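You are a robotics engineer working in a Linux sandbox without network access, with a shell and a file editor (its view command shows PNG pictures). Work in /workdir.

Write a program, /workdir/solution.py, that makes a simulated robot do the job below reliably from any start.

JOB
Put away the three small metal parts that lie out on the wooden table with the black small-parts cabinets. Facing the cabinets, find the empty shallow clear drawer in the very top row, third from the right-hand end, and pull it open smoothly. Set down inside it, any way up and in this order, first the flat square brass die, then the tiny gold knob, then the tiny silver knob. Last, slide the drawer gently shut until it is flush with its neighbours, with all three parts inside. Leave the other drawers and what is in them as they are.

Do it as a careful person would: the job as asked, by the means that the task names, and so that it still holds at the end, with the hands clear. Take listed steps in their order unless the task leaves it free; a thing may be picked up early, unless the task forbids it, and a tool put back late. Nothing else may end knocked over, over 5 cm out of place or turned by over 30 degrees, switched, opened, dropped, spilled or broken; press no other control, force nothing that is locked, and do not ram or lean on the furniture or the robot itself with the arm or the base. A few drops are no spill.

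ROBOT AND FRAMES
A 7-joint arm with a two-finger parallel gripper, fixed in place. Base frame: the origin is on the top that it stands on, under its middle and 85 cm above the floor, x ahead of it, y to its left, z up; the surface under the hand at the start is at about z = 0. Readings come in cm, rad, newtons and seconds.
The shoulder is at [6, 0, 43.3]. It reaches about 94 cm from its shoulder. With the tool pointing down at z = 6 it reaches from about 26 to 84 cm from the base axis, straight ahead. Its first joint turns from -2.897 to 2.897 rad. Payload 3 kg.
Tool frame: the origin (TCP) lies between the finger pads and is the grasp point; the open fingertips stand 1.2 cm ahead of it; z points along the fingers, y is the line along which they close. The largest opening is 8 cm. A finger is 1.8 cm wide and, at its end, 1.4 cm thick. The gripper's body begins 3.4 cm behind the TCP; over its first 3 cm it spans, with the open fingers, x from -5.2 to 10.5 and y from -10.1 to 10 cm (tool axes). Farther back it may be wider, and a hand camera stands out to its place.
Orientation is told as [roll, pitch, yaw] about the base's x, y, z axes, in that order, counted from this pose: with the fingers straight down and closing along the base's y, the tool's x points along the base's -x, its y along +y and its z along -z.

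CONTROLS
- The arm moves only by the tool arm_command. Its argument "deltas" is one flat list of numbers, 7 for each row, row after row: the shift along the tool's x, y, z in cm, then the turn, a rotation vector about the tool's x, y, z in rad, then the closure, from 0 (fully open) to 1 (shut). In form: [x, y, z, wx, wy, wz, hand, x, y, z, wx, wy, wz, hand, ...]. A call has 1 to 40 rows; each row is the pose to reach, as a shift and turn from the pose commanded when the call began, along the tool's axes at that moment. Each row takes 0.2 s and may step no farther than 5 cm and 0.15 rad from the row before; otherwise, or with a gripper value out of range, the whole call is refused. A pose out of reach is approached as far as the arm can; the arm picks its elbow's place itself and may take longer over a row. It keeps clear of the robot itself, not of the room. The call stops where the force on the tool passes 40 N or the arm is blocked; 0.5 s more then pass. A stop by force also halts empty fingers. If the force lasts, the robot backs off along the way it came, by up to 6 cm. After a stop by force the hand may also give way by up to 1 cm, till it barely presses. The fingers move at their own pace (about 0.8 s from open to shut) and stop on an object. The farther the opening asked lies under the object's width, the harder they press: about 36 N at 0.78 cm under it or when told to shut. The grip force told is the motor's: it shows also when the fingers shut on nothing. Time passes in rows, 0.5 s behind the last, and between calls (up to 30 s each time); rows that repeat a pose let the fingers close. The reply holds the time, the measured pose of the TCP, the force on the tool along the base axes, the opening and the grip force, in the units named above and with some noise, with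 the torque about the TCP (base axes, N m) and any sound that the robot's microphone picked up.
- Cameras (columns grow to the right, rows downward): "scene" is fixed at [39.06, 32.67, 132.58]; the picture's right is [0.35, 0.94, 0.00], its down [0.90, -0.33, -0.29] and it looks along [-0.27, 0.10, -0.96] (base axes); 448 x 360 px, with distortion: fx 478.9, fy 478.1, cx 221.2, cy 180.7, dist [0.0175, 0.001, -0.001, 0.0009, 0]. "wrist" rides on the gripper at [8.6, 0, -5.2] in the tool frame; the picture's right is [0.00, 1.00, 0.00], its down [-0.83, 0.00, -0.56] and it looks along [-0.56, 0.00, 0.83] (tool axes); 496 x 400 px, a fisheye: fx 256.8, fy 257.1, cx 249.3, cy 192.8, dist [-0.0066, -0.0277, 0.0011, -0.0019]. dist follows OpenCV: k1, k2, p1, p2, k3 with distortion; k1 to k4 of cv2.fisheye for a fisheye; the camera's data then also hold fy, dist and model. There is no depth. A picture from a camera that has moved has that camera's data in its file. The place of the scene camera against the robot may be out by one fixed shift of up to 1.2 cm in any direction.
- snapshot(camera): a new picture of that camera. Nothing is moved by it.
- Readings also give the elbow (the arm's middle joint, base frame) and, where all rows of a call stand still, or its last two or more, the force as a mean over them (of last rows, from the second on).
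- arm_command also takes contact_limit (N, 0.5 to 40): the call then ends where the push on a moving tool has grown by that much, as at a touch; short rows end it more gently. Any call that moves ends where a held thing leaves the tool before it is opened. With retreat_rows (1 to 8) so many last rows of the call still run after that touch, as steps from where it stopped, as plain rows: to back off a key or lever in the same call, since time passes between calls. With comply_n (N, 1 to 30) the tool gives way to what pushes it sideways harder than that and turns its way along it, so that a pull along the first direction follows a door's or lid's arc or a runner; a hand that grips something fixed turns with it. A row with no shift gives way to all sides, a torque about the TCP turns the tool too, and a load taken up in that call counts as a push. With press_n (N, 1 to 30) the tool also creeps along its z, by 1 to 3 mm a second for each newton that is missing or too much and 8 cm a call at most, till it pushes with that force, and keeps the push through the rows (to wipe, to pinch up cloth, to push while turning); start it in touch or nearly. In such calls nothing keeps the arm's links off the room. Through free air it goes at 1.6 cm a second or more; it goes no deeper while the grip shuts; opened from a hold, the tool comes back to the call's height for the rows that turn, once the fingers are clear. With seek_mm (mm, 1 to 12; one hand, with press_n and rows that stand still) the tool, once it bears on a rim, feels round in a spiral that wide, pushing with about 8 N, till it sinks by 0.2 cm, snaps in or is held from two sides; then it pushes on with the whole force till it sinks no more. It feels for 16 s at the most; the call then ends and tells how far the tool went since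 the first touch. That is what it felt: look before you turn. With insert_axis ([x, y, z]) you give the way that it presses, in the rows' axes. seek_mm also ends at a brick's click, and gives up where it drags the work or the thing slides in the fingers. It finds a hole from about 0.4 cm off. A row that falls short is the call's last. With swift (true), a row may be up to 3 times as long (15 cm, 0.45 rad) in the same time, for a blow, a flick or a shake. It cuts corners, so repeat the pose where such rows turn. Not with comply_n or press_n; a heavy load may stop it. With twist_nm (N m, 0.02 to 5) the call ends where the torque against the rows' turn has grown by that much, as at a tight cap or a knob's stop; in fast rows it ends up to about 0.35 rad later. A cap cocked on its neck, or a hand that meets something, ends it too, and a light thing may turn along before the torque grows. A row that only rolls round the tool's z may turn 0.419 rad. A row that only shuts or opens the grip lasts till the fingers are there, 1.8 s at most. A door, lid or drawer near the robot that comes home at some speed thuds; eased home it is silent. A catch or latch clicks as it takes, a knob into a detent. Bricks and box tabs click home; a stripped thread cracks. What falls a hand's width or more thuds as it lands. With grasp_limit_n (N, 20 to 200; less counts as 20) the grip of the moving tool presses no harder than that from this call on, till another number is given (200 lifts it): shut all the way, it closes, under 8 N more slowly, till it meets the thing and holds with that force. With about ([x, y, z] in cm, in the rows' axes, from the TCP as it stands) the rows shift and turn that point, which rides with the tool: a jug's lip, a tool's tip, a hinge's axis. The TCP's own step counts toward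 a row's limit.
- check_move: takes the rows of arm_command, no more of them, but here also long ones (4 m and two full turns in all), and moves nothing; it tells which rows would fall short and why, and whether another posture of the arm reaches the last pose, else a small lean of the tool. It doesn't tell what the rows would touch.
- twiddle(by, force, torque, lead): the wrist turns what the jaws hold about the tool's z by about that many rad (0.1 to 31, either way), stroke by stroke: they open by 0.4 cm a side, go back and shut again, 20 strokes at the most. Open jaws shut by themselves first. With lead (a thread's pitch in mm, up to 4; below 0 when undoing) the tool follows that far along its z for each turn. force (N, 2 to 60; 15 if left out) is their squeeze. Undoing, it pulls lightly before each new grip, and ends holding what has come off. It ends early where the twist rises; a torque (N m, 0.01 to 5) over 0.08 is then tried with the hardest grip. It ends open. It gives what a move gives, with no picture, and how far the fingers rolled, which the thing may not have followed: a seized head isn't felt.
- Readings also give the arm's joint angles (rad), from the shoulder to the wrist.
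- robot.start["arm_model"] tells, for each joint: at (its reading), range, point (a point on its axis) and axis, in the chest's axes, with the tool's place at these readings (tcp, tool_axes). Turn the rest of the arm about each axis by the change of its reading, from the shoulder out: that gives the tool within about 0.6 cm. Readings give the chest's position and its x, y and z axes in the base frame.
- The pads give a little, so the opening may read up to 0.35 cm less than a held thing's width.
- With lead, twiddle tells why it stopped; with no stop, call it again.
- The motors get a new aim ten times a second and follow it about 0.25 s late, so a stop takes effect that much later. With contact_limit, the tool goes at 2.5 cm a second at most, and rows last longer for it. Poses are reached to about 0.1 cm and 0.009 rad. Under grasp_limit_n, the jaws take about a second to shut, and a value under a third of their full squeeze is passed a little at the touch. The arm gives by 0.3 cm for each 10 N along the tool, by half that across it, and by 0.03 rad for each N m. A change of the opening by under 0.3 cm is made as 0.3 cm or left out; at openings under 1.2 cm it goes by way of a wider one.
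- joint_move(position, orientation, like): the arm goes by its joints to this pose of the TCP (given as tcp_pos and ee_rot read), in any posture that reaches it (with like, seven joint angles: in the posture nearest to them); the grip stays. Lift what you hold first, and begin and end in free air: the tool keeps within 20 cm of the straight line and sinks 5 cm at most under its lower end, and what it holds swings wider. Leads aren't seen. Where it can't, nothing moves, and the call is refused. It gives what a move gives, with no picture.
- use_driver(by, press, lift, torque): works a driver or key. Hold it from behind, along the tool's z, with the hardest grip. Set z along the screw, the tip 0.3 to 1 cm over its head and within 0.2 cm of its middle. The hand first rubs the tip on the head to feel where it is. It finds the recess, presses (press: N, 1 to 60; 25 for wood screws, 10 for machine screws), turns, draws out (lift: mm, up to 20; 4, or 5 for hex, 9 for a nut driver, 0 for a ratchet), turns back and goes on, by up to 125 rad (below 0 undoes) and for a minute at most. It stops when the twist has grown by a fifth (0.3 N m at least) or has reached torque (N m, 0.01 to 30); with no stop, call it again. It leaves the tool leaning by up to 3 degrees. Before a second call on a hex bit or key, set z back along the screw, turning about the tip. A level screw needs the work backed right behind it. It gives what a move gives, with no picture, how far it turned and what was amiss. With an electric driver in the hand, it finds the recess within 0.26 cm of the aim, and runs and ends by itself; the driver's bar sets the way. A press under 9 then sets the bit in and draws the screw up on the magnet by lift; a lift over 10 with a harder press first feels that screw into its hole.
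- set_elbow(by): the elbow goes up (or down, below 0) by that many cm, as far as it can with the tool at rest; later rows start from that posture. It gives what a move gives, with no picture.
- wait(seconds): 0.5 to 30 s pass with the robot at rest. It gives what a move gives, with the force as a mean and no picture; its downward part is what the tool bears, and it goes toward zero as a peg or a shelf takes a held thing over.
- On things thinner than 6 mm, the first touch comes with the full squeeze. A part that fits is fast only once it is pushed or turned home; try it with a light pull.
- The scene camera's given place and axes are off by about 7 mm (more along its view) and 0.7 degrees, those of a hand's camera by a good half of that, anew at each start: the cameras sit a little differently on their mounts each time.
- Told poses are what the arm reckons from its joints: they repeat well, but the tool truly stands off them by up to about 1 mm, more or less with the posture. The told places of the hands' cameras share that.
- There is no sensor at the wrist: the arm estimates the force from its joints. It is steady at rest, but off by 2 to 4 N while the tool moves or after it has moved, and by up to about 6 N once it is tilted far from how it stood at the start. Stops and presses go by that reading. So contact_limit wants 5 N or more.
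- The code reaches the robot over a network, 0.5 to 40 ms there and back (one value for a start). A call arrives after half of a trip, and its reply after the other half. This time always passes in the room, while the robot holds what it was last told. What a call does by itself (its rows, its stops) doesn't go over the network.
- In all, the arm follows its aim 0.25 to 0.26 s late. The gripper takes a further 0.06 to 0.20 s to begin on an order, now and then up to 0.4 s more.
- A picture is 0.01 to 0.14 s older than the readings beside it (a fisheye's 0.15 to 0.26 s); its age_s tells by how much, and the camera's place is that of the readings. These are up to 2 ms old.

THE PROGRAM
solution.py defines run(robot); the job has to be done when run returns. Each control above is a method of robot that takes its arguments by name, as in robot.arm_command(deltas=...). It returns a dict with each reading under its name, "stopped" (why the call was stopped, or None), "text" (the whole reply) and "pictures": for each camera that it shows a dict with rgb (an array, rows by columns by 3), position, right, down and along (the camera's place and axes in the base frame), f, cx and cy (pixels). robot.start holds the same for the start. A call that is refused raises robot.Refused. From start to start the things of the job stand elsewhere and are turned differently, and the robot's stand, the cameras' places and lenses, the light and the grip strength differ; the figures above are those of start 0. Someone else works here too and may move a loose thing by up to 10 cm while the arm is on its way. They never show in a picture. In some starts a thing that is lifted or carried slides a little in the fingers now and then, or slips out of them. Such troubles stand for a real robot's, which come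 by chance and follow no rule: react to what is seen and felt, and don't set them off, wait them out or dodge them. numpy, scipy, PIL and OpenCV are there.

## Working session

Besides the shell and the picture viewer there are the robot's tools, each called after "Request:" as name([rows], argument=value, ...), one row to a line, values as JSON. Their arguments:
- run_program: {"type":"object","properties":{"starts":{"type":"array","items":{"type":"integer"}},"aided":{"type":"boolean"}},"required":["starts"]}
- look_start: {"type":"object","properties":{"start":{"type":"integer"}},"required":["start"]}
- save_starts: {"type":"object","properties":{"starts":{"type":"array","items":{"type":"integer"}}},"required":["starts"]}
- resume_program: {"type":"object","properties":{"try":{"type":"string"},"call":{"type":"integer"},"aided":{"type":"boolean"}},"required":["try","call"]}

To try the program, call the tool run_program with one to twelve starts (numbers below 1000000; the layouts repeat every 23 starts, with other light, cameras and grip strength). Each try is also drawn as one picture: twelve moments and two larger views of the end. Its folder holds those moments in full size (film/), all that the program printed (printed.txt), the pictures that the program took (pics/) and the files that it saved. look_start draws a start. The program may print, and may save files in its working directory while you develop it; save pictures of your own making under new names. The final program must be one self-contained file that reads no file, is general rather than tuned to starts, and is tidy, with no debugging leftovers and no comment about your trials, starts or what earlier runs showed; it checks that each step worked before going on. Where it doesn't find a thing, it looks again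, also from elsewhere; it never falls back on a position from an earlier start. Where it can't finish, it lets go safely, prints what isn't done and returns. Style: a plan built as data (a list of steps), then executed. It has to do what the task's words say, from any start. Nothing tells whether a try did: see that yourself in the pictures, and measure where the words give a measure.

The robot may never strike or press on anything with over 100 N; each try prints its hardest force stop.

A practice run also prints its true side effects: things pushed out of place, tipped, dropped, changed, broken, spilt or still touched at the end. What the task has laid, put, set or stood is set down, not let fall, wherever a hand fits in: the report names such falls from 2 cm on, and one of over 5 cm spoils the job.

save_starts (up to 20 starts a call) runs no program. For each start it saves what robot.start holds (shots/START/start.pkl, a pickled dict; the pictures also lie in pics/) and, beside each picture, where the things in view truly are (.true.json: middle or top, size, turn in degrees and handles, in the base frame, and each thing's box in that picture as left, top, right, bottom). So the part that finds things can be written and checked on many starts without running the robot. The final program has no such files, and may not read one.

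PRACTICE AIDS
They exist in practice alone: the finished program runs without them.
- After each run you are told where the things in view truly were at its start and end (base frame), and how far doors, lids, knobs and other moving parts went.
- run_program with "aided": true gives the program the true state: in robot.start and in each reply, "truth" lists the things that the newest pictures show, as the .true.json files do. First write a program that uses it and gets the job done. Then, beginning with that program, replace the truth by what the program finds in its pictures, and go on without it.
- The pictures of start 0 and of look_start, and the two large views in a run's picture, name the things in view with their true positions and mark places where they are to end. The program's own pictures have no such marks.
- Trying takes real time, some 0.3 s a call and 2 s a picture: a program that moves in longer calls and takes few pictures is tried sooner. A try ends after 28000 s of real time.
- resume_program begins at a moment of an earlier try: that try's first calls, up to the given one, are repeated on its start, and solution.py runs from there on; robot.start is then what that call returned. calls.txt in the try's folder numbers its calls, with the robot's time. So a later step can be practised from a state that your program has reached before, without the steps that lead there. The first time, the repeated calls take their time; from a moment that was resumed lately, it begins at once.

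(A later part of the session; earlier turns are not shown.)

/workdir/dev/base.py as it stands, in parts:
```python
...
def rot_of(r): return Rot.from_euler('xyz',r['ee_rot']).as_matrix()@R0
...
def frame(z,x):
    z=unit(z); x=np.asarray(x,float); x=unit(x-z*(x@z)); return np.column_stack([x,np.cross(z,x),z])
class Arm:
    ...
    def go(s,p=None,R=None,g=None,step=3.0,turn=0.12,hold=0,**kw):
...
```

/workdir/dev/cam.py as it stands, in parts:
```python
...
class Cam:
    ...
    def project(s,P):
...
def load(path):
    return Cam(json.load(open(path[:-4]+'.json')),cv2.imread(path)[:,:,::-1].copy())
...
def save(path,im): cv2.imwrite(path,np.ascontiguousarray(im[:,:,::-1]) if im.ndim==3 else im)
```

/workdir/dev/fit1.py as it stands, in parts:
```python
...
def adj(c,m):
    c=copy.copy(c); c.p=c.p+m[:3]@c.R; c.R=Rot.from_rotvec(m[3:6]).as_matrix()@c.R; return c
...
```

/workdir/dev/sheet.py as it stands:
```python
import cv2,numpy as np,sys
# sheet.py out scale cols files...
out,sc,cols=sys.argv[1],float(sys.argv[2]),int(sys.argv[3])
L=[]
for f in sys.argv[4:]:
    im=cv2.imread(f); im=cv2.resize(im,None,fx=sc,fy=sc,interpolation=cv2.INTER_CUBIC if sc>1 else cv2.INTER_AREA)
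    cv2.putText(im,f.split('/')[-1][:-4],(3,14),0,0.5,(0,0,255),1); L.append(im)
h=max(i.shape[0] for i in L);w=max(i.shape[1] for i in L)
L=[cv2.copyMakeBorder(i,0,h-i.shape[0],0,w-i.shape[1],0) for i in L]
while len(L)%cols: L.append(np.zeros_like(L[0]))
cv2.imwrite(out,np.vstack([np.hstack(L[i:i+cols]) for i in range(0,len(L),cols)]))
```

```bash
cd /workdir; grep -E "PROBE|STOP" runs/008_start3/printed.txt | cut -c1-150 | head -30; grep ^go runs/008_start3/printed.txt | sed -n '1,17p' | cut -c1-200; python3 dev/sheet.py /tmp/a.png 1.5 3 $(ls runs/008_start3/pics/*scene.png | tail -3) $(ls runs/008_start3/film/*.png | tail -1)
```

```text
STOP None 10.600948070809515
STOP None 19.833078429734503
STOP stopped in row 21: the force on the tool passed its limit at 40 N (the readings are from after the stop); the commanded pose is now the measured 
PROBE ('camdown', 0) 1.3 [-0.1, -0.4, -0.1] [-0.15, -0.06, -0.16] stopped in row 21: the force on the tool passed its limit at 40 N (the readings are 
STOP stopped in row 21: the force on the tool changed by as much as was asked; the commanded pose now lies on the row's line, as far along as the tool
PROBE ('camdown', 20) 1.5 [1.0, 0.2, 0.8] [-0.14, 0.19, -0.04] stopped in row 21: the force on the tool changed by as much as was asked; the commanded
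STOP stopped in row 22: the force on the tool changed by as much as was asked; the commanded pose now lies on the row's line, as far along as the tool
PROBE ('camdown', 35) 1.57 [0.0, 0.5, 0.3] [-0.21, 0.17, 0.04] stopped in row 22: the force on the tool changed by as much as was asked; the commanded
STOP stopped in row 12: the force on the tool changed by as much as was asked; the commanded pose now lies on the row's line, as far along as the tool
PROBE ('camdown', 60) 6.0 [0.2, -0.1, 0.4] [-0.16, 0.08, -0.21] stopped in row 12: the force on the tool changed by as much as was asked; the commande
STOP stopped in row 21: the force on the tool changed by as much as was asked; the commanded pose now lies on the row's line, as far along as the tool
PROBE ('camup', 30) 1.58 [1.1, -0.4, -0.1] [-0.2, 0.01, -0.04] stopped in row 21: the force on the tool changed by as much as was asked; the commanded
STOP stopped in row 21: the force on the tool changed by as much as was asked; the commanded pose now lies on the row's line, as far along as the tool
PROBE ('camup', 45) 1.57 [-0.4, 1.6, -0.2] [-0.26, 0.16, -0.05] stopped in row 21: the force on the tool changed by as much as was asked; the commande
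STOP stopped in row 20: the force on the tool changed by as much as was asked; the commanded pose now lies on the row's line, as far along as the tool
PROBE ('camup', 60) 2.28 [1.9, -0.9, -3.1] [-0.08, 0.52, -0.21] stopped in row 20: the force on the tool changed by as much as was asked; the commande
STOP stopped in row 17: the force on the tool changed by as much as was asked; the commanded pose now lies on the row's line, as far along as the tool
PROBE ('camup', 75) 3.91 [0.0, 1.3, -2.6] [-0.23, 0.27, 0.03] stopped in row 17: the force on the tool changed by as much as was asked; the commanded 
STOP stopped in row 14: the force on the tool changed by as much as was asked; the commanded pose now lies on the row's line, as far along as the tool
PROBE ('camup', 88) 5.12 [-0.4, 1.1, -2.8] [-0.19, 0.45, -0.1] stopped in row 14: the force on the tool changed by as much as was asked; the commanded
STOP stopped in row 18: the force on the tool changed by as much as was asked; the commanded pose now lies on the row's line, as far along as the tool
PROBE ('roll', 20) 3.06 [-1.1, -0.3, -0.6] [-0.06, -0.12, 0.03] stopped in row 18: the force on the tool changed by as much as was asked; the commande
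STOP stopped in row 3: the arm was blocked (hand on something outside); the commanded pose is now the measured one 1.2761661333854613
STOP stopped in row 2: the arm was blocked; the commanded pose is now the measured one 3.6896341282029574
STOP stopped in row 18: the arm was blocked (hand on something outside); the commanded pose is now the measured one 7.795113854203799
PROBE ('roll', 35) 6.79 [-1.5, 0.9, -1.2] [-0.35, -0.03, 0.08] stopped in row 18: the arm was blocked (hand on something outside); the commanded pose 
STOP stopped in row 4: the arm was blocked; the commanded pose is now the measured one 4.108880626155985
STOP stopped in row 2: the arm was blocked (hand on something outside); the commanded pose is now the measured one 3.918800836990826
STOP stopped in row 1: the arm was blocked (hand on something outside); the commanded pose is now the measured one 1.4493446795017393
STOP stopped in row 7: the force on the tool changed by as much as was asked; the commanded pose now lies on the row's line, as far along as the tool 
go [30. 20. 90.] [30.03, 19.96, 89.98] [-1.299, 1.567, -2.869] F [2.6, -1.1, 0.0] w 7.99 0.1 [-0.143, -0.89, 0.033, 2.194, 1.628, 1.682, 1.843] 4.1 []
go [23. 30. 92.] [23.0, 30.02, 91.92] [-0.71, 1.569, -2.281] F [1.4, -1.1, -0.5] w 7.99 0.1 [-0.061, -1.035, 0.223, 2.192, 1.724, 1.445, 1.972] 5.6 []
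go [23. 30. 92.] [23.02, 29.99, 91.92] [-1.572, 1.456, 3.14] F [0.2, -0.5, -1.1] w 7.99 0.0 [0.192, -0.991, 0.169, 2.19, 1.597, 1.257, 2.068] 7.6 []
go [ 23.  22. 100.] [15.11, 22.04, 92.92] [-2.841, 1.452, -3.133] F [1.3, 1.3, -3.4] w 7.99 0.1 [0.78, -0.588, -0.272, 1.986, 1.707, 2.281, 1.911] 11.5 []
go [30. 20. 90.] [29.94, 19.94, 89.96] [3.068, 1.569, 1.494] F [2.8, -0.4, -1.2] w 7.99 0.1 [0.192, -0.901, -0.084, 2.199, 1.471, 1.45, 1.843] 15.2 []
go [47.  0. 72.] [47.01, 0.01, 72.03] [0.0, 0.004, 0.005] F [-0.9, -0.4, -1.3] w 7.99 0.1 [0.449, -0.377, -0.321, 1.684, -0.12, 1.819, 0.113] 19.3 []
go [42.  0. 40.] [41.97, 0.09, 39.93] [0.0, 0.002, 1.576] F [0.0, 0.1, 1.1] w 7.99 0.1 [0.691, -0.689, -0.658, 2.676, -0.456, 1.091, -1.201] 22.7 []
go [40.  0. 16.] [40.01, 0.07, 15.93] [0.002, 0.005, -3.136] F [-0.3, -0.7, -1.3] w 7.99 0.0 [1.951, -0.29, -2.194, 2.81, -0.998, 0.281, -2.429] 26.1 []
go [30.  0.  6.] [30.0, 0.1, 5.93] [0.0, -0.258, -3.142] F [0.6, 0.5, -0.5] w 7.99 0.1 [2.091, -0.681, -2.517, 2.752, -1.459, 0.501, -2.131] 28.6 []
go [24. 14.  4.] [24.02, 14.03, 3.95] [0.002, -0.264, -2.885] F [0.4, -1.4, -1.3] w 7.99 0.0 [2.402, -0.951, -2.403, 2.73, -1.682, 0.695, -1.758] 31.4 []
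go [24. 12.  8.] [24.03, 12.06, 7.97] [-0.005, -0.349, -2.873] F [-0.5, 0.0, -1.6] w 7.99 0.1 [2.25, -0.813, -2.265, 2.82, -1.408, 0.719, -2.002] 33.4 []
go [ 26. -16.   8.] [24.55, 3.78, 7.99] [0.009, -0.321, -3.114] F [-0.8, -0.3, -0.8] w 7.99 0.2 [1.995, -0.675, -2.37, 2.887, -1.478, 0.6, -2.044] 34.7 []
go [ 22. -24.   0.] [22.01, -24.02, -0.09] [0.0, -0.356, 2.358] F [-0.3, 0.4, -0.2] w 7.99 0.0 [1.262, -0.925, -2.562, 2.485, -1.375, 0.681, -2.36] 38.7 []
go [ 22. -24.  15.] [22.0, -23.97, 14.89] [0.004, -0.353, 2.358] F [0.4, 0.6, -2.5] w 7.99 0.0 [0.824, -0.452, -1.983, 2.765, -0.838, 0.75, -2.704] 41.2 []
go [45. 14. 18.] [45.08, 14.01, 17.97] [0.002, 0.0, -3.14] F [0.3, -0.2, -0.7] w 7.99 0.0 [2.29, -0.417, -2.103, 2.606, -0.878, 0.473, -2.175] 45.0 []
go [45. 14. 16.] [45.04, 13.93, 15.93] [0.0, 0.0, 3.142] F [0.4, -1.0, -1.5] w 7.99 0.1 [2.379, -0.471, -2.215, 2.581, -0.986, 0.452, -2.096] 45.8 []
go [45. 14. 11.] [45.03, 13.97, 10.97] [0.0, 0.002, -3.14] F [0.3, -0.9, 0.0] w 7.99 0.0 [2.454, -0.667, -2.339, 2.494, -1.288, 0.483, -1.894] 46.7 []
```

View /tmp/a.png

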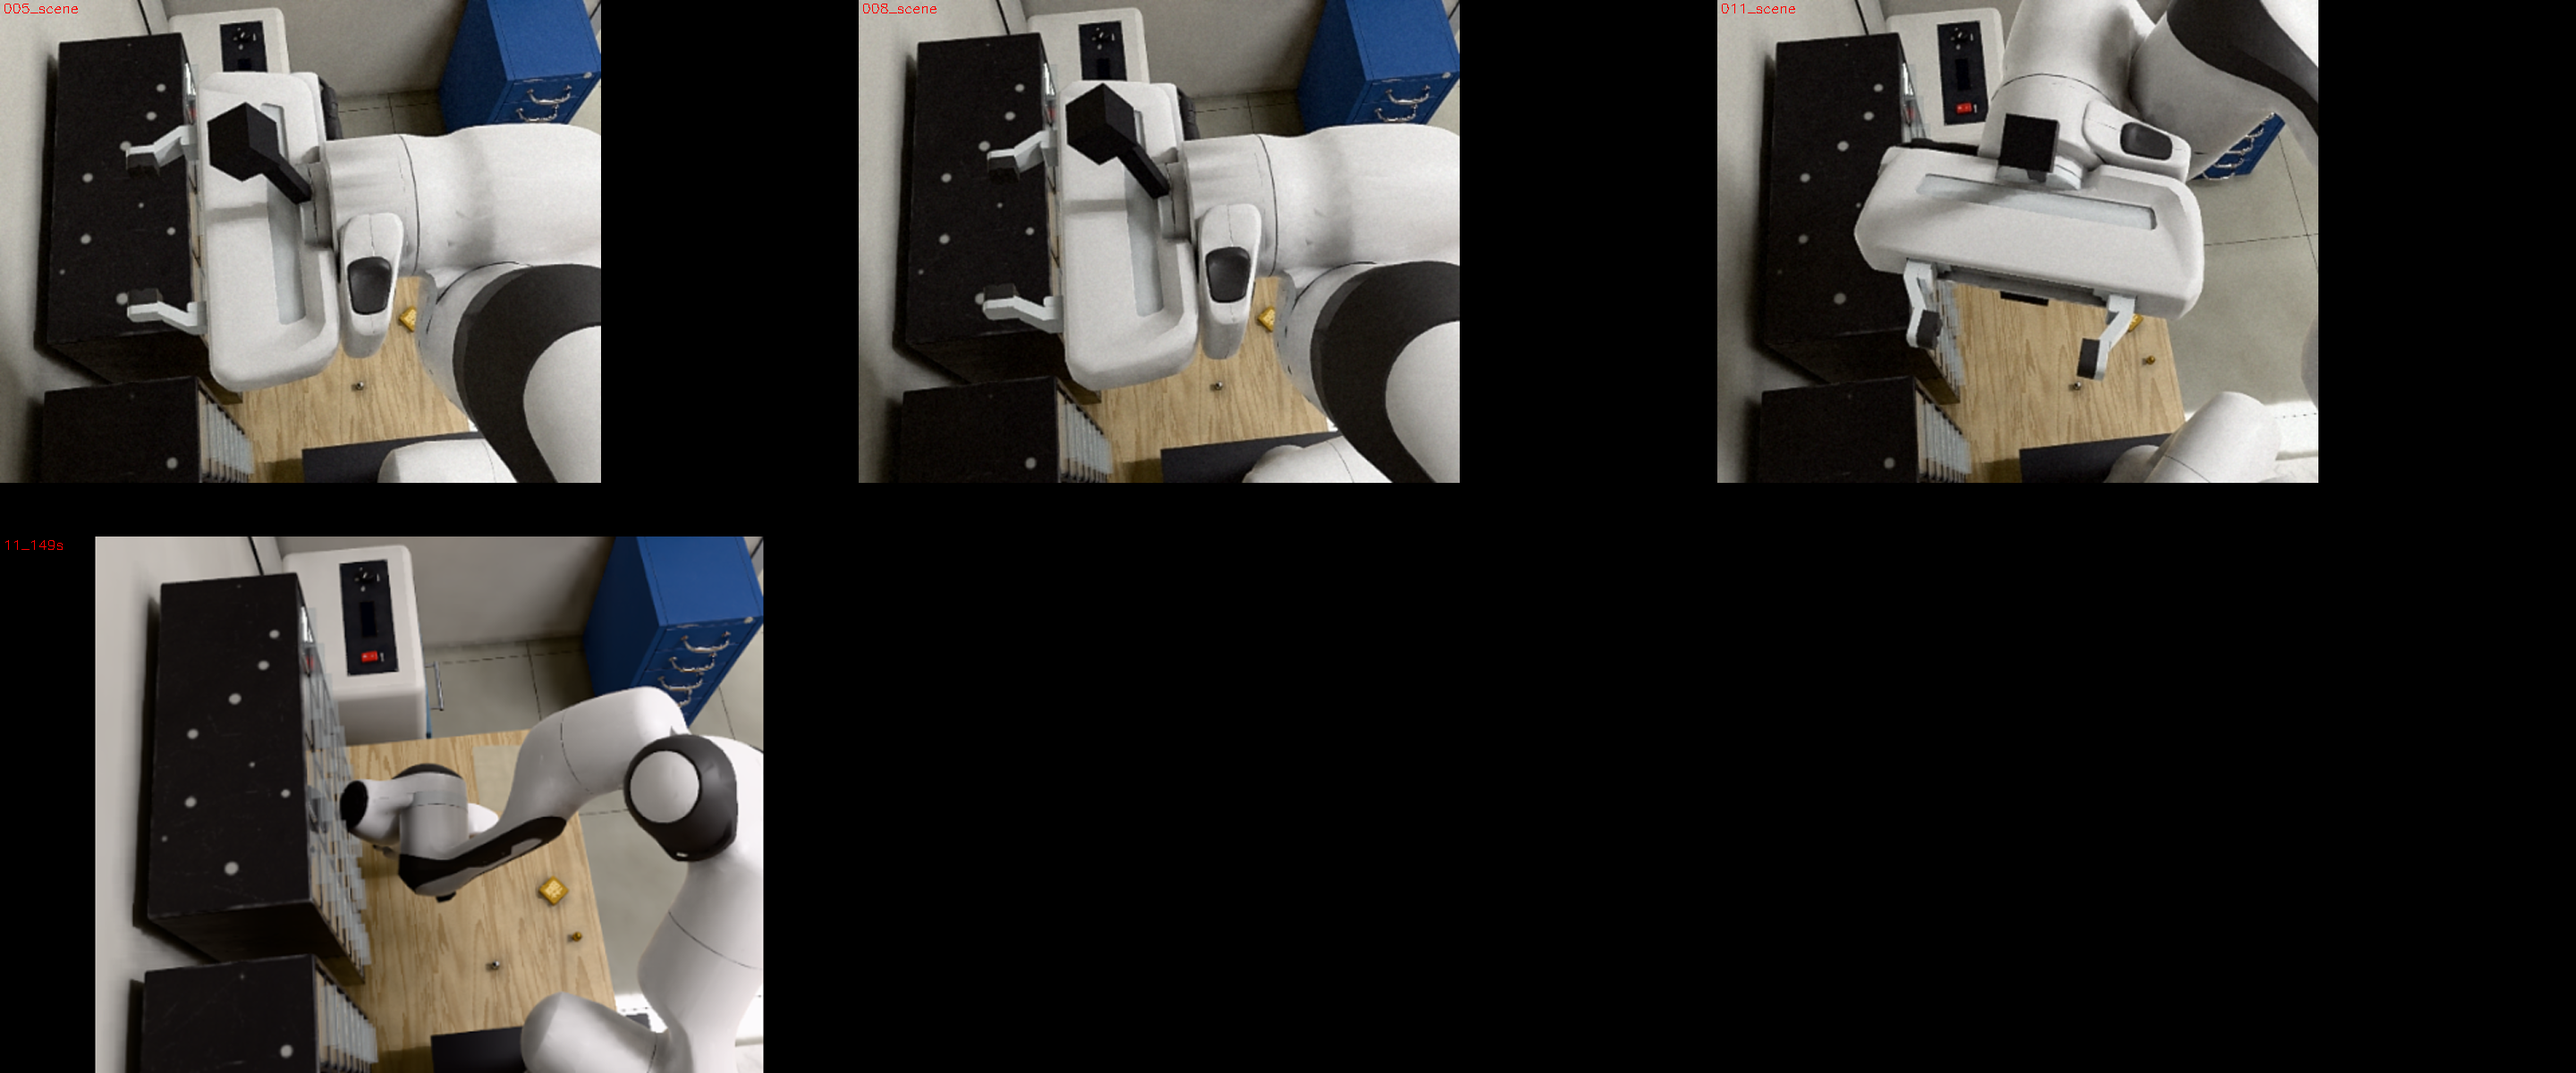

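```bash
cd /workdir; cat > /tmp/m.py <<'E'
import sys,glob; sys.path.insert(0,'dev')
from fit1 import *
m=np.load('/tmp/mount3.npy')
fs=sorted(glob.glob('runs/008_start3/pics/*wrist.png'))[1:]
X1,Y0,Y1,Z0,Z1,RP,HP=[float(x) for x in sys.argv[1:8]]
ims=[]
for f in [fs[i] for i in (1,2,3,4)]:
    c=adj(load(f),m); im=(255*(c.rgb/255.)**0.55).astype(np.uint8); im=cv2.resize(im,None,fx=2.4,fy=2.4,interpolation=cv2.INTER_CUBIC)
    def line(P,col):
        for uv in c.project(P): cv2.circle(im,tuple(np.round((uv+.5)*2.4-.5).astype(int).tolist()),1,col,-1)
    for z in (Z0,Z1):
        line(np.linspace([X1,Y0,z],[X1,Y1,z],36),(255,0,0)); line(np.linspace([X1,Y0,z],[-21,Y0,z],18),(255,0,0))
    a=np.linspace(-2,2,30)
    for z in (0,HP): line(np.c_[RP*np.cos(a),RP*np.sin(a),0*a+z],(0,255,0))
    ims.append(im[580:900,150:1050])
save('/tmp/a.png',np.vstack([np.hstack(ims[:2]),np.hstack(ims[2:])]))
E
python3 /tmp/m.py 14 -13 21.5 6 10 11 5
```

```text
(no output)
```

View /tmp/a.png

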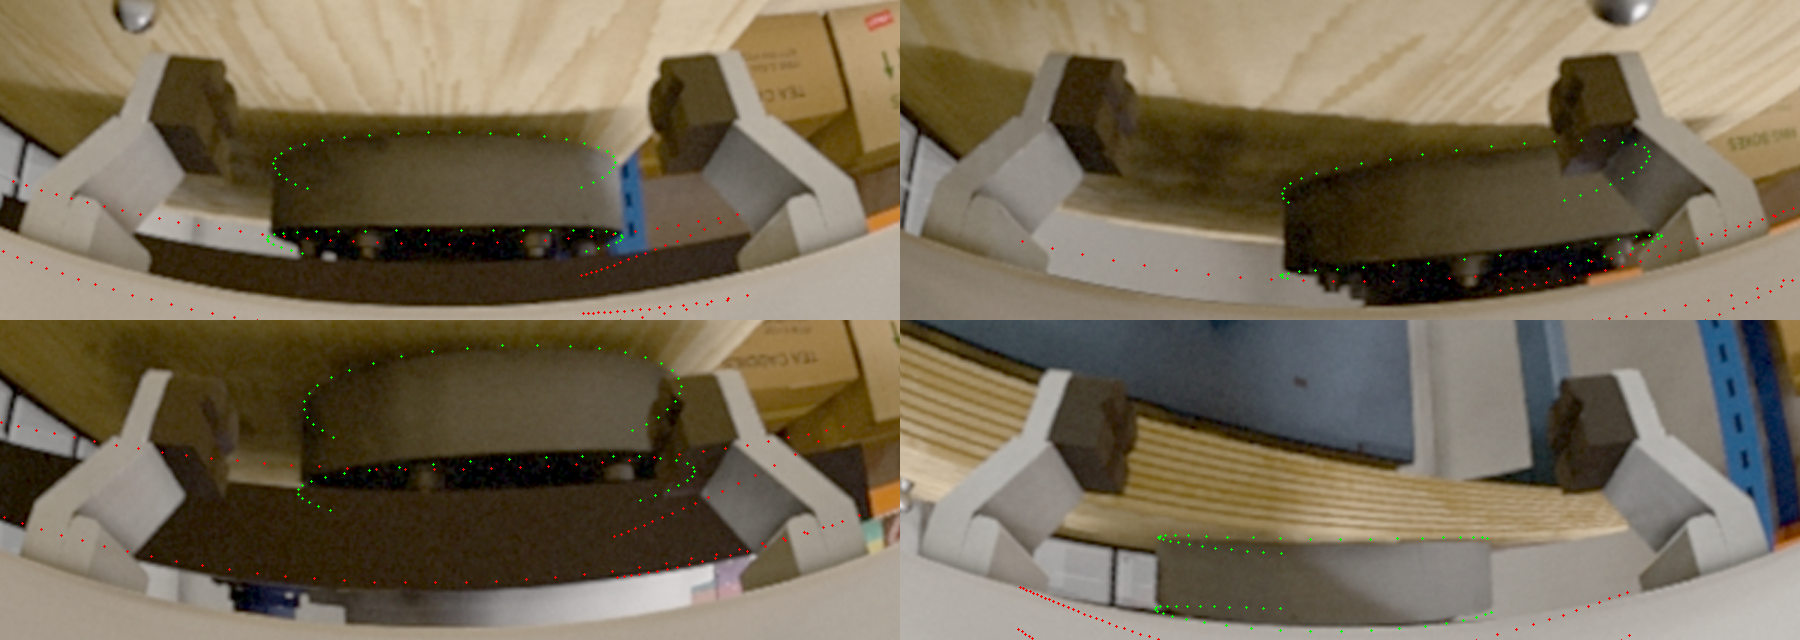

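```bash
cd /workdir; cat > /tmp/m.py <<'E'
import sys,glob; sys.path.insert(0,'dev')
from fit1 import *
m=np.load('/tmp/mount3.npy')
fs=sorted(glob.glob('runs/008_start3/pics/*wrist.png'))[1:]
X1,Y0,Y1,Z0,Z1,RP,HP=[float(x) for x in sys.argv[1:8]]
ims=[]
for f in [fs[0],fs[3],'runs/005_start3/pics/058_wrist.png','runs/005_start3/pics/051_wrist.png']:
    c=adj(load(f),m); S=4; im=(255*(c.rgb/255.)**0.55).astype(np.uint8); im=cv2.resize(im,None,fx=S,fy=S,interpolation=cv2.INTER_CUBIC)
    def line(P,col):
        for uv in c.project(P): cv2.circle(im,tuple(np.round((uv+.5)*S-.5).astype(int).tolist()),1,col,-1)
    for z in (Z0,Z1):
        line(np.linspace([X1,Y0,z],[X1,Y1,z],36),(255,0,0)); line(np.linspace([X1,Y0,z],[-21,Y0,z],18),(255,0,0)); line(np.linspace([X1,Y1,z],[-21,Y1,z],18),(255,0,0))
    a=np.linspace(-3,3,30)
    for z in (10,30,50): line(np.c_[-16.5+2.5*np.cos(a),17+2.5*np.sin(a),0*a+z],(0,255,0))
    u,v=(c.project([10,3,10])*S).astype(int); u=min(max(u,450),496*S-450); v=min(v,1600-250)
    ims.append(im[v-350:v+250,u-450:u+450])
save('/tmp/a.png',np.vstack([np.hstack(ims[:2]),np.hstack(ims[2:])]))
E
python3 /tmp/m.py 14 -13 21.5 7 10 11 5
```

```text
(no output)
```

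View /tmp/a.png

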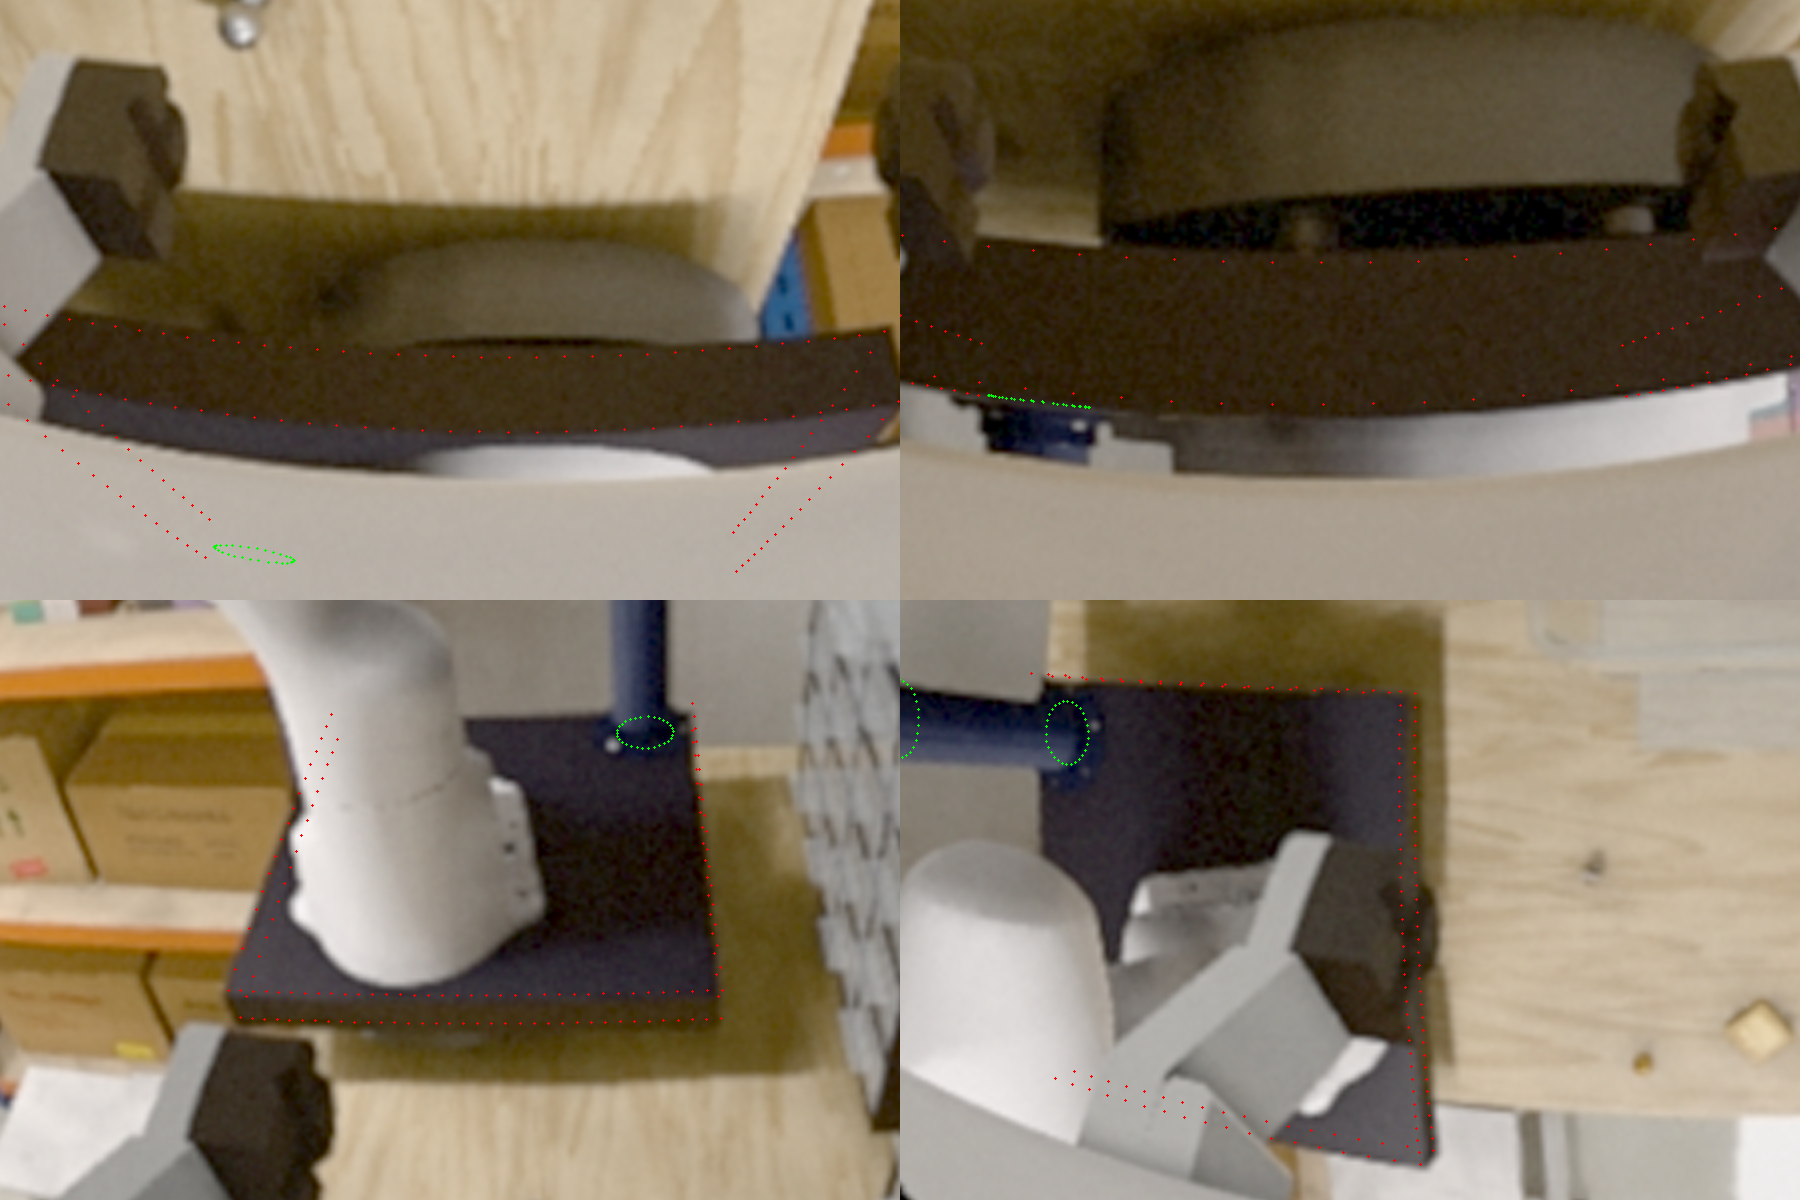

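```bash
cd /workdir; cat > dev/e5.py <<'E'
def run(robot):
    a=Arm(robot)
    up=np.array([0,0,1.])
    def snap(c='scene'):
        robot.wait(seconds=0.5); r=robot.snapshot(camera=c)
        pickle.dump((a.r['tcp_pos'],a.r['ee_rot']),open(f'pose{len(P)}.pkl','wb')); P.append(1)
    P=[]
    a.go([30,20,90],frame([0,1,0],up)); a.go([20,28,96],frame([0,1,0],[-.4,0,1])); snap()
    a.go(R=frame([0,1,0],[-1,0,-.4])); snap()
    a.go(R=frame([0,1,0],[-.4,0,-1])); snap()
    a.go(R=frame([0,1,0],[.4,0,-1]),g=0.5); snap()
    a.go(R=frame([0,1,0],[1,0,.4]),g=0); snap()
    a.go([24,26,92],frame([-.1,1,.6],[1,0,-1]),g=0.8); snap()
E
cat dev/base.py dev/e5.py > solution.py
```

```text
(no output)
```

Request:
run_program(starts=[3], aided=true)

```text
start 3: the program ran to its end; ended at 25 s after 19 calls; force stops 0; side effects: none; picture: runs/009_start3/film.png
truly, at the start (base frame, cm): third top second small parts cabinet drawer middle [40.2, 39.5, 54.9], slid to 0.0 (shut 0.0, open 12.5); brass die middle [38.2, -3.5, 0.6], turned 38.0 degrees; third top second small parts cabinet drawer inside top [40.2, 39.7, 53.2], turned 0.0 degrees; lid knob middle [29.4, -6.2, 1.1], turned 80.0 degrees; lid knob middle [25.9, 8.9, 1.1], turned -74.0 degrees; third top third small parts cabinet drawer middle [49.9, 39.5, 54.9], slid to 0.0 (shut 0.0, open 12.5); lid knob middle [49.9, 39.6, 54.3], turned 180.0 degrees; third top right small parts cabinet drawer middle [59.6, 39.5, 54.9], slid to 0.0 (shut 0.0, open 12.5)
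truly, at the end (base frame, cm): third top second small parts cabinet drawer middle [40.2, 39.5, 54.9], slid to 0.0 (shut 0.0, open 12.5); lid knob middle [25.9, 8.9, 1.1], turned -74.0 degrees; third top left small parts cabinet drawer middle [30.5, 39.5, 54.9], slid to 0.0 (shut 0.0, open 12.5); fourth top right small parts cabinet drawer middle [14.6, 39.5, 54.9], slid to 0.0 (shut 0.0, open 12.5)
truly, parts that move: third top second small parts cabinet drawer slides from 0 (shut) to 125 (open) mm: 0 at the start, 0 to 0 on the way, 0 at the end; third top third small parts cabinet drawer slides from 0 (shut) to 125 (open) mm: 0 at the start, 0 to 0 on the way, 0 at the end; third top right small parts cabinet drawer slides from 0 (shut) to 125 (open) mm: 0 at the start, 0 to 0 on the way, 0 at the end; third top left small parts cabinet drawer slides from 0 (shut) to 125 (open) mm: 0 at the start, 0 to 0 on the way, 0 at the end; fourth top right small parts cabinet drawer slides from 0 (shut) to 125 (open) mm: 0 at the start, 0 to 0 on the way, 0 at the end
go [30. 20. 90.] [30.03, 19.96, 89.98] [-1.299, 1.567, -2.869] F [2.6, -1.1, 0.0] w 7.99 0.1 [-0.143, -0.89, 0.033, 2.194, 1.628, 1.682, 1.843] 4.1 []
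go [20. 28. 96.] [19.93, 28.07, 95.96] [1.566, 1.187, -0.002] F [1.5, -0.9, -0.4] w 7.99 0.1 [-0.054, -1.045, 0.169, 2.103, 1.684, 1.477, 1.691] 5.6 []
go [20. 28. 96.] [20.0, 28.01, 95.93] [1.569, -0.382, 0.004] F [2.6, -1.6, 1.8] w 7.99 0.0 [-0.035, -1.042, 0.166, 2.103, 1.672, 1.463, 0.119] 10.0 []
go [20. 28. 96.] [19.97, 28.0, 95.94] [1.564, -1.191, 0.009] F [0.4, -0.8, -1.1] w 7.99 0.0 [-0.066, -1.047, 0.169, 2.103, 1.689, 1.487, -0.686] 12.9 []
go [20. 28. 96.] [20.01, 28.0, 95.92] [-1.566, -1.188, 3.142] F [0.9, -0.4, 0.3] w 4.01 0.1 [-0.019, -1.04, 0.162, 2.103, 1.663, 1.452, -1.452] 15.9 []
go [20. 28. 96.] [20.02, 28.0, 95.91] [-1.571, 0.384, -3.14] F [1.4, -1.2, 1.4] w 7.99 0.0 [-0.08, -1.049, 0.171, 2.107, 1.698, 1.496, -3.023] 20.3 []
go [24. 26. 92.] [24.0, 26.04, 91.96] [-2.229, -0.569, -2.644] F [1.3, 0.3, -0.2] w 1.63 0.1 [0.201, -1.063, 0.138, 2.445, 2.21, 1.316, -2.398] 24.0 []
```

```bash
cd /workdir; cat > /tmp/m.py <<'E'
import sys,glob,pickle; sys.path.insert(0,'dev')
from cam import *
from base import *
fs=sorted(glob.glob('runs/009_start3/pics/*scene.png'))[1:]
ims=[]
for i,f in enumerate(fs):
    p,e=pickle.load(open(f'runs/009_start3/pose{i}.pkl','rb')); R=rot_of({'ee_rot':e}); c=load(f)
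    print(R.T@(c.p-p))
    u,v=c.project(p+R@[0,0,-7]).astype(int); im=cv2.copyMakeBorder(c.rgb,200,200,200,200,0)[v+200-150:v+200+150,u+200-120:u+200+120]
    ims.append(cv2.resize(im,None,fx=2.2,fy=2.2,interpolation=cv2.INTER_CUBIC))
save('/tmp/a.png',np.vstack([np.hstack(ims[:3]),np.hstack(ims[3:])]))
E
python3 /tmp/m.py
```

```text
[35.16093418  0.55156581 -5.84798109]
[-0.43056627 35.21843777 -5.77238716]
[-25.77995914  23.95997078  -5.79862112]
[-35.23371406  -0.44462563  -5.74701674]
[  0.50276392 -35.24985215  -5.7225389 ]
[-33.73232156 -14.66728546  17.21341975]
```

View /tmp/a.png

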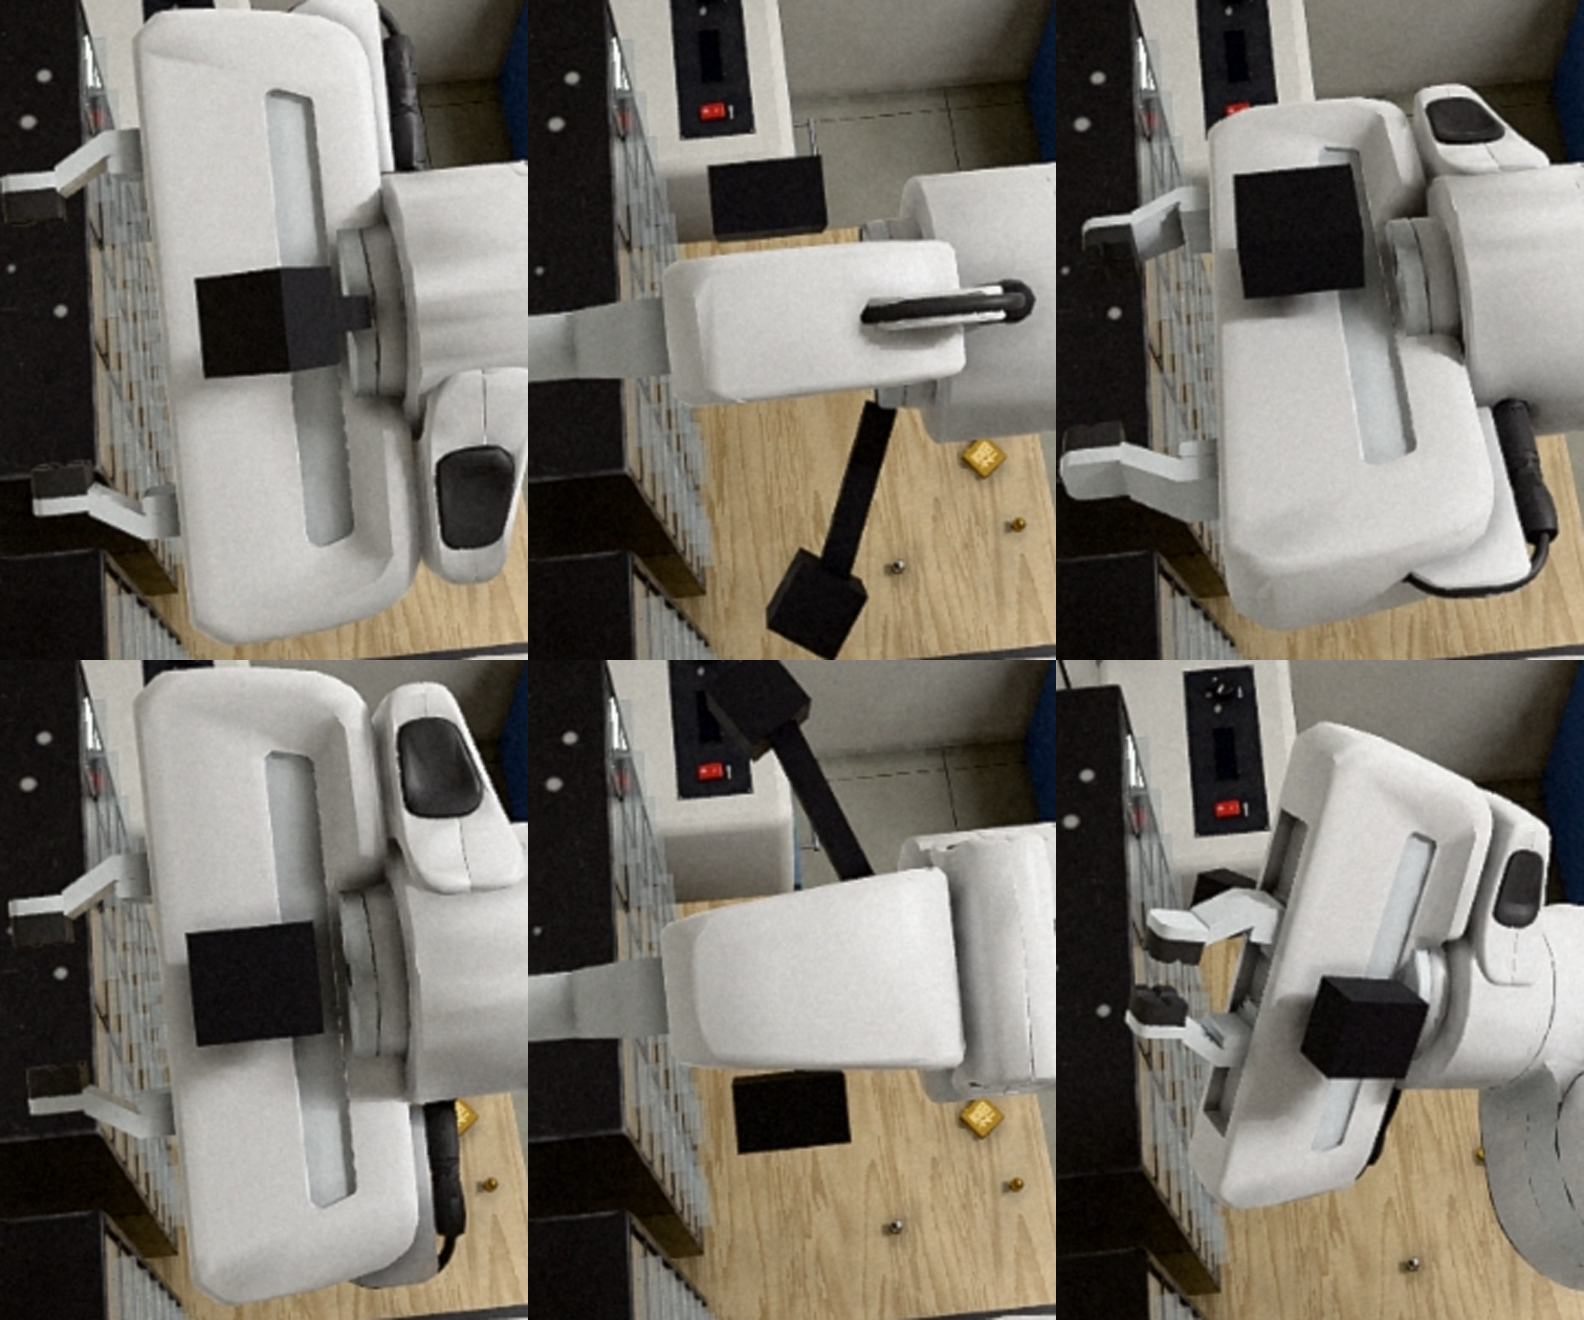

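```bash
cd /workdir; cat > dev/kin.py <<'E'
import numpy as np
from scipy.spatial.transform import Rotation as Rot
# joint axes and points with all readings at zero
AX=np.array([[0,0,1],[0,1,0],[0,0,1],[0,1,0],[0,0,1],[0,1,0],[0,0,1.]])
PT=np.array([[6,0,43.3],[6,0,43.3],[6,0,74.9],[14.25,0,74.9],[6,0,113.3],[6,0,113.3],[-2.8,0,113.3]])
TCP0=np.array([-2.8,0,134.34])
LO=np.array([-2.862,-1.728,-2.862,0.105,-2.862,-0.576,-3.648]); HI=np.array([2.862,1.728,2.862,3.037,2.862,3.124,2.077])
def links(q):
    q=np.asarray(q,float); sh=q.shape[:-1]
    R=np.broadcast_to(np.eye(3),sh+(3,3)); t=np.zeros(sh+(3,)); Rs=[];ts=[]
    for i in range(7):
        c,s=np.cos(q[...,i]),np.sin(q[...,i]); J=np.zeros(sh+(3,3))
        a,b,k=(0,1,2) if i%2==0 else (2,0,1)
        J[...,a,a]=c;J[...,b,b]=c;J[...,a,b]=-s;J[...,b,a]=s;J[...,k,k]=1
        Rn=R@J; t=t+R@PT[i]-Rn@PT[i]; R=Rn; Rs.append(R); ts.append(t)
    return np.stack(Rs,-3),np.stack(ts,-2)
def fk(q):
    R,t=links(q); return R[...,6,:,:]@TCP0+t[...,6,:],R[...,6,:,:]
E
cat > /tmp/m.py <<'E'
import sys,re,pickle; sys.path.insert(0,'dev')
from kin import *
from base import rot_of
for s in (0,1,12):
    d=pickle.load(open(f'shots/{s}/start.pkl','rb'))
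    p,R=fk(d['joint angles']); print(p.round(2),d['tcp_pos'],(R.T@rot_of(d)).round(2).tolist())
for l in list(open('runs/008_start3/printed.txt'))[::12]:
    if l.startswith('go'):
        L=re.findall(r'\[[^\]]*\]',l); q=eval(L[4]); p,R=fk(q); print((p-eval(L[1])).round(2),Rot.from_matrix(R.T@rot_of({'ee_rot':eval(L[2])})).as_rotvec().round(3))
E
python3 /tmp/m.py
```

```text
[ 1.78 40.96 70.21] [1.76, 40.99, 70.55] [[1.0, -0.0, -0.0], [0.0, 1.0, 0.0], [0.0, -0.0, 1.0]]
[51.32 -8.59 69.4 ] [51.28, -8.61, 69.77] [[1.0, 0.0, -0.0], [-0.0, 1.0, -0.0], [0.0, 0.0, 1.0]]
[ -5.89 -40.57  77.62] [-5.89, -40.59, 77.97] [[1.0, -0.0, 0.0], [0.0, 1.0, -0.0], [-0.0, 0.0, 1.0]]
[-0.01  0.32  0.02] [ 0.001 -0.001 -0.   ]
[-0.16 -0.02 -0.33] [-0.  0.  0.]
[-0.27 -0.07 -0.16] [-0.001 -0.001 -0.002]
[ 0.01 -0.25 -0.29] [-0.001  0.    -0.   ]
```

```bash
cd /workdir; sed -i 's/134.34/133.99/' dev/kin.py; cat > dev/handm.py <<'E'
import numpy as np
from scipy.spatial.transform import Rotation as Rot
def loft(secs,n=0.5):
    """surface points of a solid through rectangular sections (z,x0,x1,y0,y1)"""
    P=[]
    for a,b in zip(secs[:-1],secs[1:]):
        for t in np.linspace(0,1,int(abs(a[0]-b[0])/n)+2):
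            z,x0,x1,y0,y1=np.array(a)*(1-t)+np.array(b)*t
            for y in np.linspace(y0,y1,int(abs(y1-y0)/n)+2): P+=[(x0,y,z),(x1,y,z)]
            for x in np.linspace(x0,x1,int(abs(x1-x0)/n)+2): P+=[(x,y0,z),(x,y1,z)]
    return np.array(P)
def hand(w,n=0.5):
    f=loft([(1.2,-.9,.9,0,1.3),(-.8,-.9,.9,0,1.5),(-2.4,-1.05,1.05,0.5,2.5),(-3.7,-1.05,1.05,0.5,2.6)],n)+[0,w/2,0]
    body=loft([(-3.7,-1.9,1.9,-9.5,9.4),(-4.5,-2.05,2.05,-10.1,10),(-10.4,-2.5,2.5,-9.6,9.0)],n)
    body[:,0]*=1+0.27*np.clip((-body[:,2]-4.5)/5.9,0,1)*np.clip((10-abs(body[:,1]))/8,0,1)
    box=loft([(-4.5,-5.25,-2.8,-1.6,1.6),(-8,-5.25,-2.8,-1.6,1.6)],n)
    C=np.array([[.83,0,.56],[0,1,0],[-.56,0,.83]])
    cam=loft([(0,-1.35,1.35,-1.55,1.35),(-2.6,-1.35,1.35,-1.55,1.35)],n)@C+[8.6,0,-5.2]
    st=np.concatenate([np.linspace([8.2,y,-7+dz],[2.6,y,-10+dz],14) for y in(-.6,.6) for dz in (-.5,.5)])
    a=np.linspace(0,2*np.pi,24,endpoint=False)
    l7=np.concatenate([np.c_[r*np.cos(a),r*np.sin(a),0*a+z] for r,z in ((3.2,-10.4),(4.4,-11.4),(4.4,-13),(4.4,-16),(4.4,-19),(4.4,-22),(4.4,-27))])
    grip=loft([(-10.7,-2.8,2.8,-9.3,-4),(-13.6,-2.8,2.8,-9,-4)],n*2)
    return dict(fp=f,fm=f*[1,-1,1],body=body,box=box,cam=cam,st=st,l7=l7,grip=grip)
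def sdbox(P,lo,hi):
    d=np.maximum(np.array(lo)-P,P-np.array(hi)); return np.linalg.norm(np.maximum(d,0),axis=-1)+np.minimum(d.max(-1),0)
E
cat > /tmp/m.py <<'E'
import sys; sys.path.insert(0,'dev')
from handm import *
def R_of(az,t,roll):
    az,t,roll=np.radians([az,t,roll]); o=np.array([np.cos(az),np.sin(az),0]); up=np.array([0,0,1.])
    z=-o*np.sin(t)-up*np.cos(t); x=-o*np.cos(t)+up*np.sin(t)
    return np.column_stack([x,np.cross(z,x),z])@Rot.from_rotvec([0,0,roll]).as_matrix()
for w,mode in ((2.5,'centre'),(8,'finger')):
  H=hand(w,0.6); P=np.concatenate(list(H.values())); names=np.concatenate([[k]*len(v) for k,v in H.items()])
  res=[]
  for az in range(-70,71,10):
    best=None
    for t in range(45,91,3):
        for roll in list(range(-42,43,3)):
            R=R_of(az,t,roll); Q=P@R.T
            for side in ((1,-1) if mode=='finger' else (0,)):
                c=0.25
                h=-Q[:,2].min()+c
                # deepest pad point that is at the ball's height
                pad=np.array([(x,side*w/2,z) for x in np.linspace(-.7,.7,8) for z in np.linspace(-.5,0.9,8)])@R.T+[0,0,h]
                ok=(pad[:,2]<1.6)
                if not ok.any(): continue
                Z=Q[:,2]+h; band=(Z>7-c)&(Z<10+c)
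                if not band.any(): continue
                i=np.argmin(np.where(band,Q[:,0],99)); x=14.4+c-Q[i,0]+pad[ok,0].min()
                if best is None or x<best[0]: best=(round(x,2),az,t,roll,side,round(h,2),names[i],names[Q[:,2].argmin()])
    print(mode,best)
E
python3 /tmp/m.py
```

```text
centre (np.float64(20.8), -70, 48, -30, 0, np.float64(2.58), np.str_('body'), np.str_('fm'))
centre (np.float64(18.59), -60, 48, -30, 0, np.float64(2.58), np.str_('body'), np.str_('fm'))
centre (np.float64(16.29), -50, 48, -30, 0, np.float64(2.58), np.str_('body'), np.str_('fm'))
centre (np.float64(14.13), -40, 51, -27, 0, np.float64(2.59), np.str_('body'), np.str_('body'))
centre (np.float64(12.33), -30, 57, -21, 0, np.float64(2.58), np.str_('body'), np.str_('body'))
centre (np.float64(11.56), -20, 54, -15, 0, np.float64(2.19), np.str_('body'), np.str_('fm'))
centre (np.float64(11.12), -10, 54, -6, 0, np.float64(1.96), np.str_('body'), np.str_('box'))
centre (np.float64(10.48), 0, 54, 0, 0, np.float64(1.85), np.str_('body'), np.str_('box'))
centre (np.float64(11.12), 10, 54, 6, 0, np.float64(1.96), np.str_('body'), np.str_('box'))
centre (np.float64(11.59), 20, 54, 15, 0, np.float64(2.19), np.str_('body'), np.str_('fp'))
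centre (np.float64(12.26), 30, 57, 21, 0, np.float64(2.55), np.str_('body'), np.str_('body'))
centre (np.float64(14.01), 40, 57, 21, 0, np.float64(2.55), np.str_('body'), np.str_('body'))
centre (np.float64(16.2), 50, 57, 21, 0, np.float64(2.55), np.str_('body'), np.str_('body'))
centre (np.float64(18.41), 60, 45, 33, 0, np.float64(2.61), np.str_('body'), np.str_('fp'))
centre (np.float64(20.5), 70, 45, 33, 0, np.float64(2.61), np.str_('body'), np.str_('fp'))
finger (np.float64(16.86), -70, 66, -21, -1, np.float64(3.48), np.str_('grip'), np.str_('body'))
finger (np.float64(14.8), -60, 66, -21, -1, np.float64(3.48), np.str_('grip'), np.str_('body'))
finger (np.float64(12.74), -50, 66, -21, -1, np.float64(3.48), np.str_('grip'), np.str_('body'))
finger (np.float64(10.9), -40, 69, -21, -1, np.float64(3.8), np.str_('body'), np.str_('body'))
finger (np.float64(10.39), -30, 63, -18, -1, np.float64(3.1), np.str_('body'), np.str_('box'))
finger (np.float64(10.46), -20, 60, -15, -1, np.float64(2.79), np.str_('body'), np.str_('fm'))
finger (np.float64(10.53), -10, 57, -6, -1, np.float64(2.32), np.str_('body'), np.str_('box'))
finger (np.float64(10.48), 0, 54, 0, -1, np.float64(1.85), np.str_('body'), np.str_('box'))
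finger (np.float64(10.51), 10, 57, 6, 1, np.float64(2.32), np.str_('body'), np.str_('box'))
finger (np.float64(10.44), 20, 60, 12, 1, np.float64(2.74), np.str_('body'), np.str_('box'))
finger (np.float64(10.4), 30, 63, 18, 1, np.float64(3.1), np.str_('body'), np.str_('box'))
finger (np.float64(10.91), 40, 69, 21, 1, np.float64(3.77), np.str_('body'), np.str_('body'))
finger (np.float64(12.36), 50, 69, 21, 1, np.float64(3.77), np.str_('body'), np.str_('body'))
finger (np.float64(14.26), 60, 69, 21, 1, np.float64(3.77), np.str_('body'), np.str_('body'))
finger (np.float64(16.23), 70, 69, 21, 1, np.float64(3.77), np.str_('body'), np.str_('body'))
```

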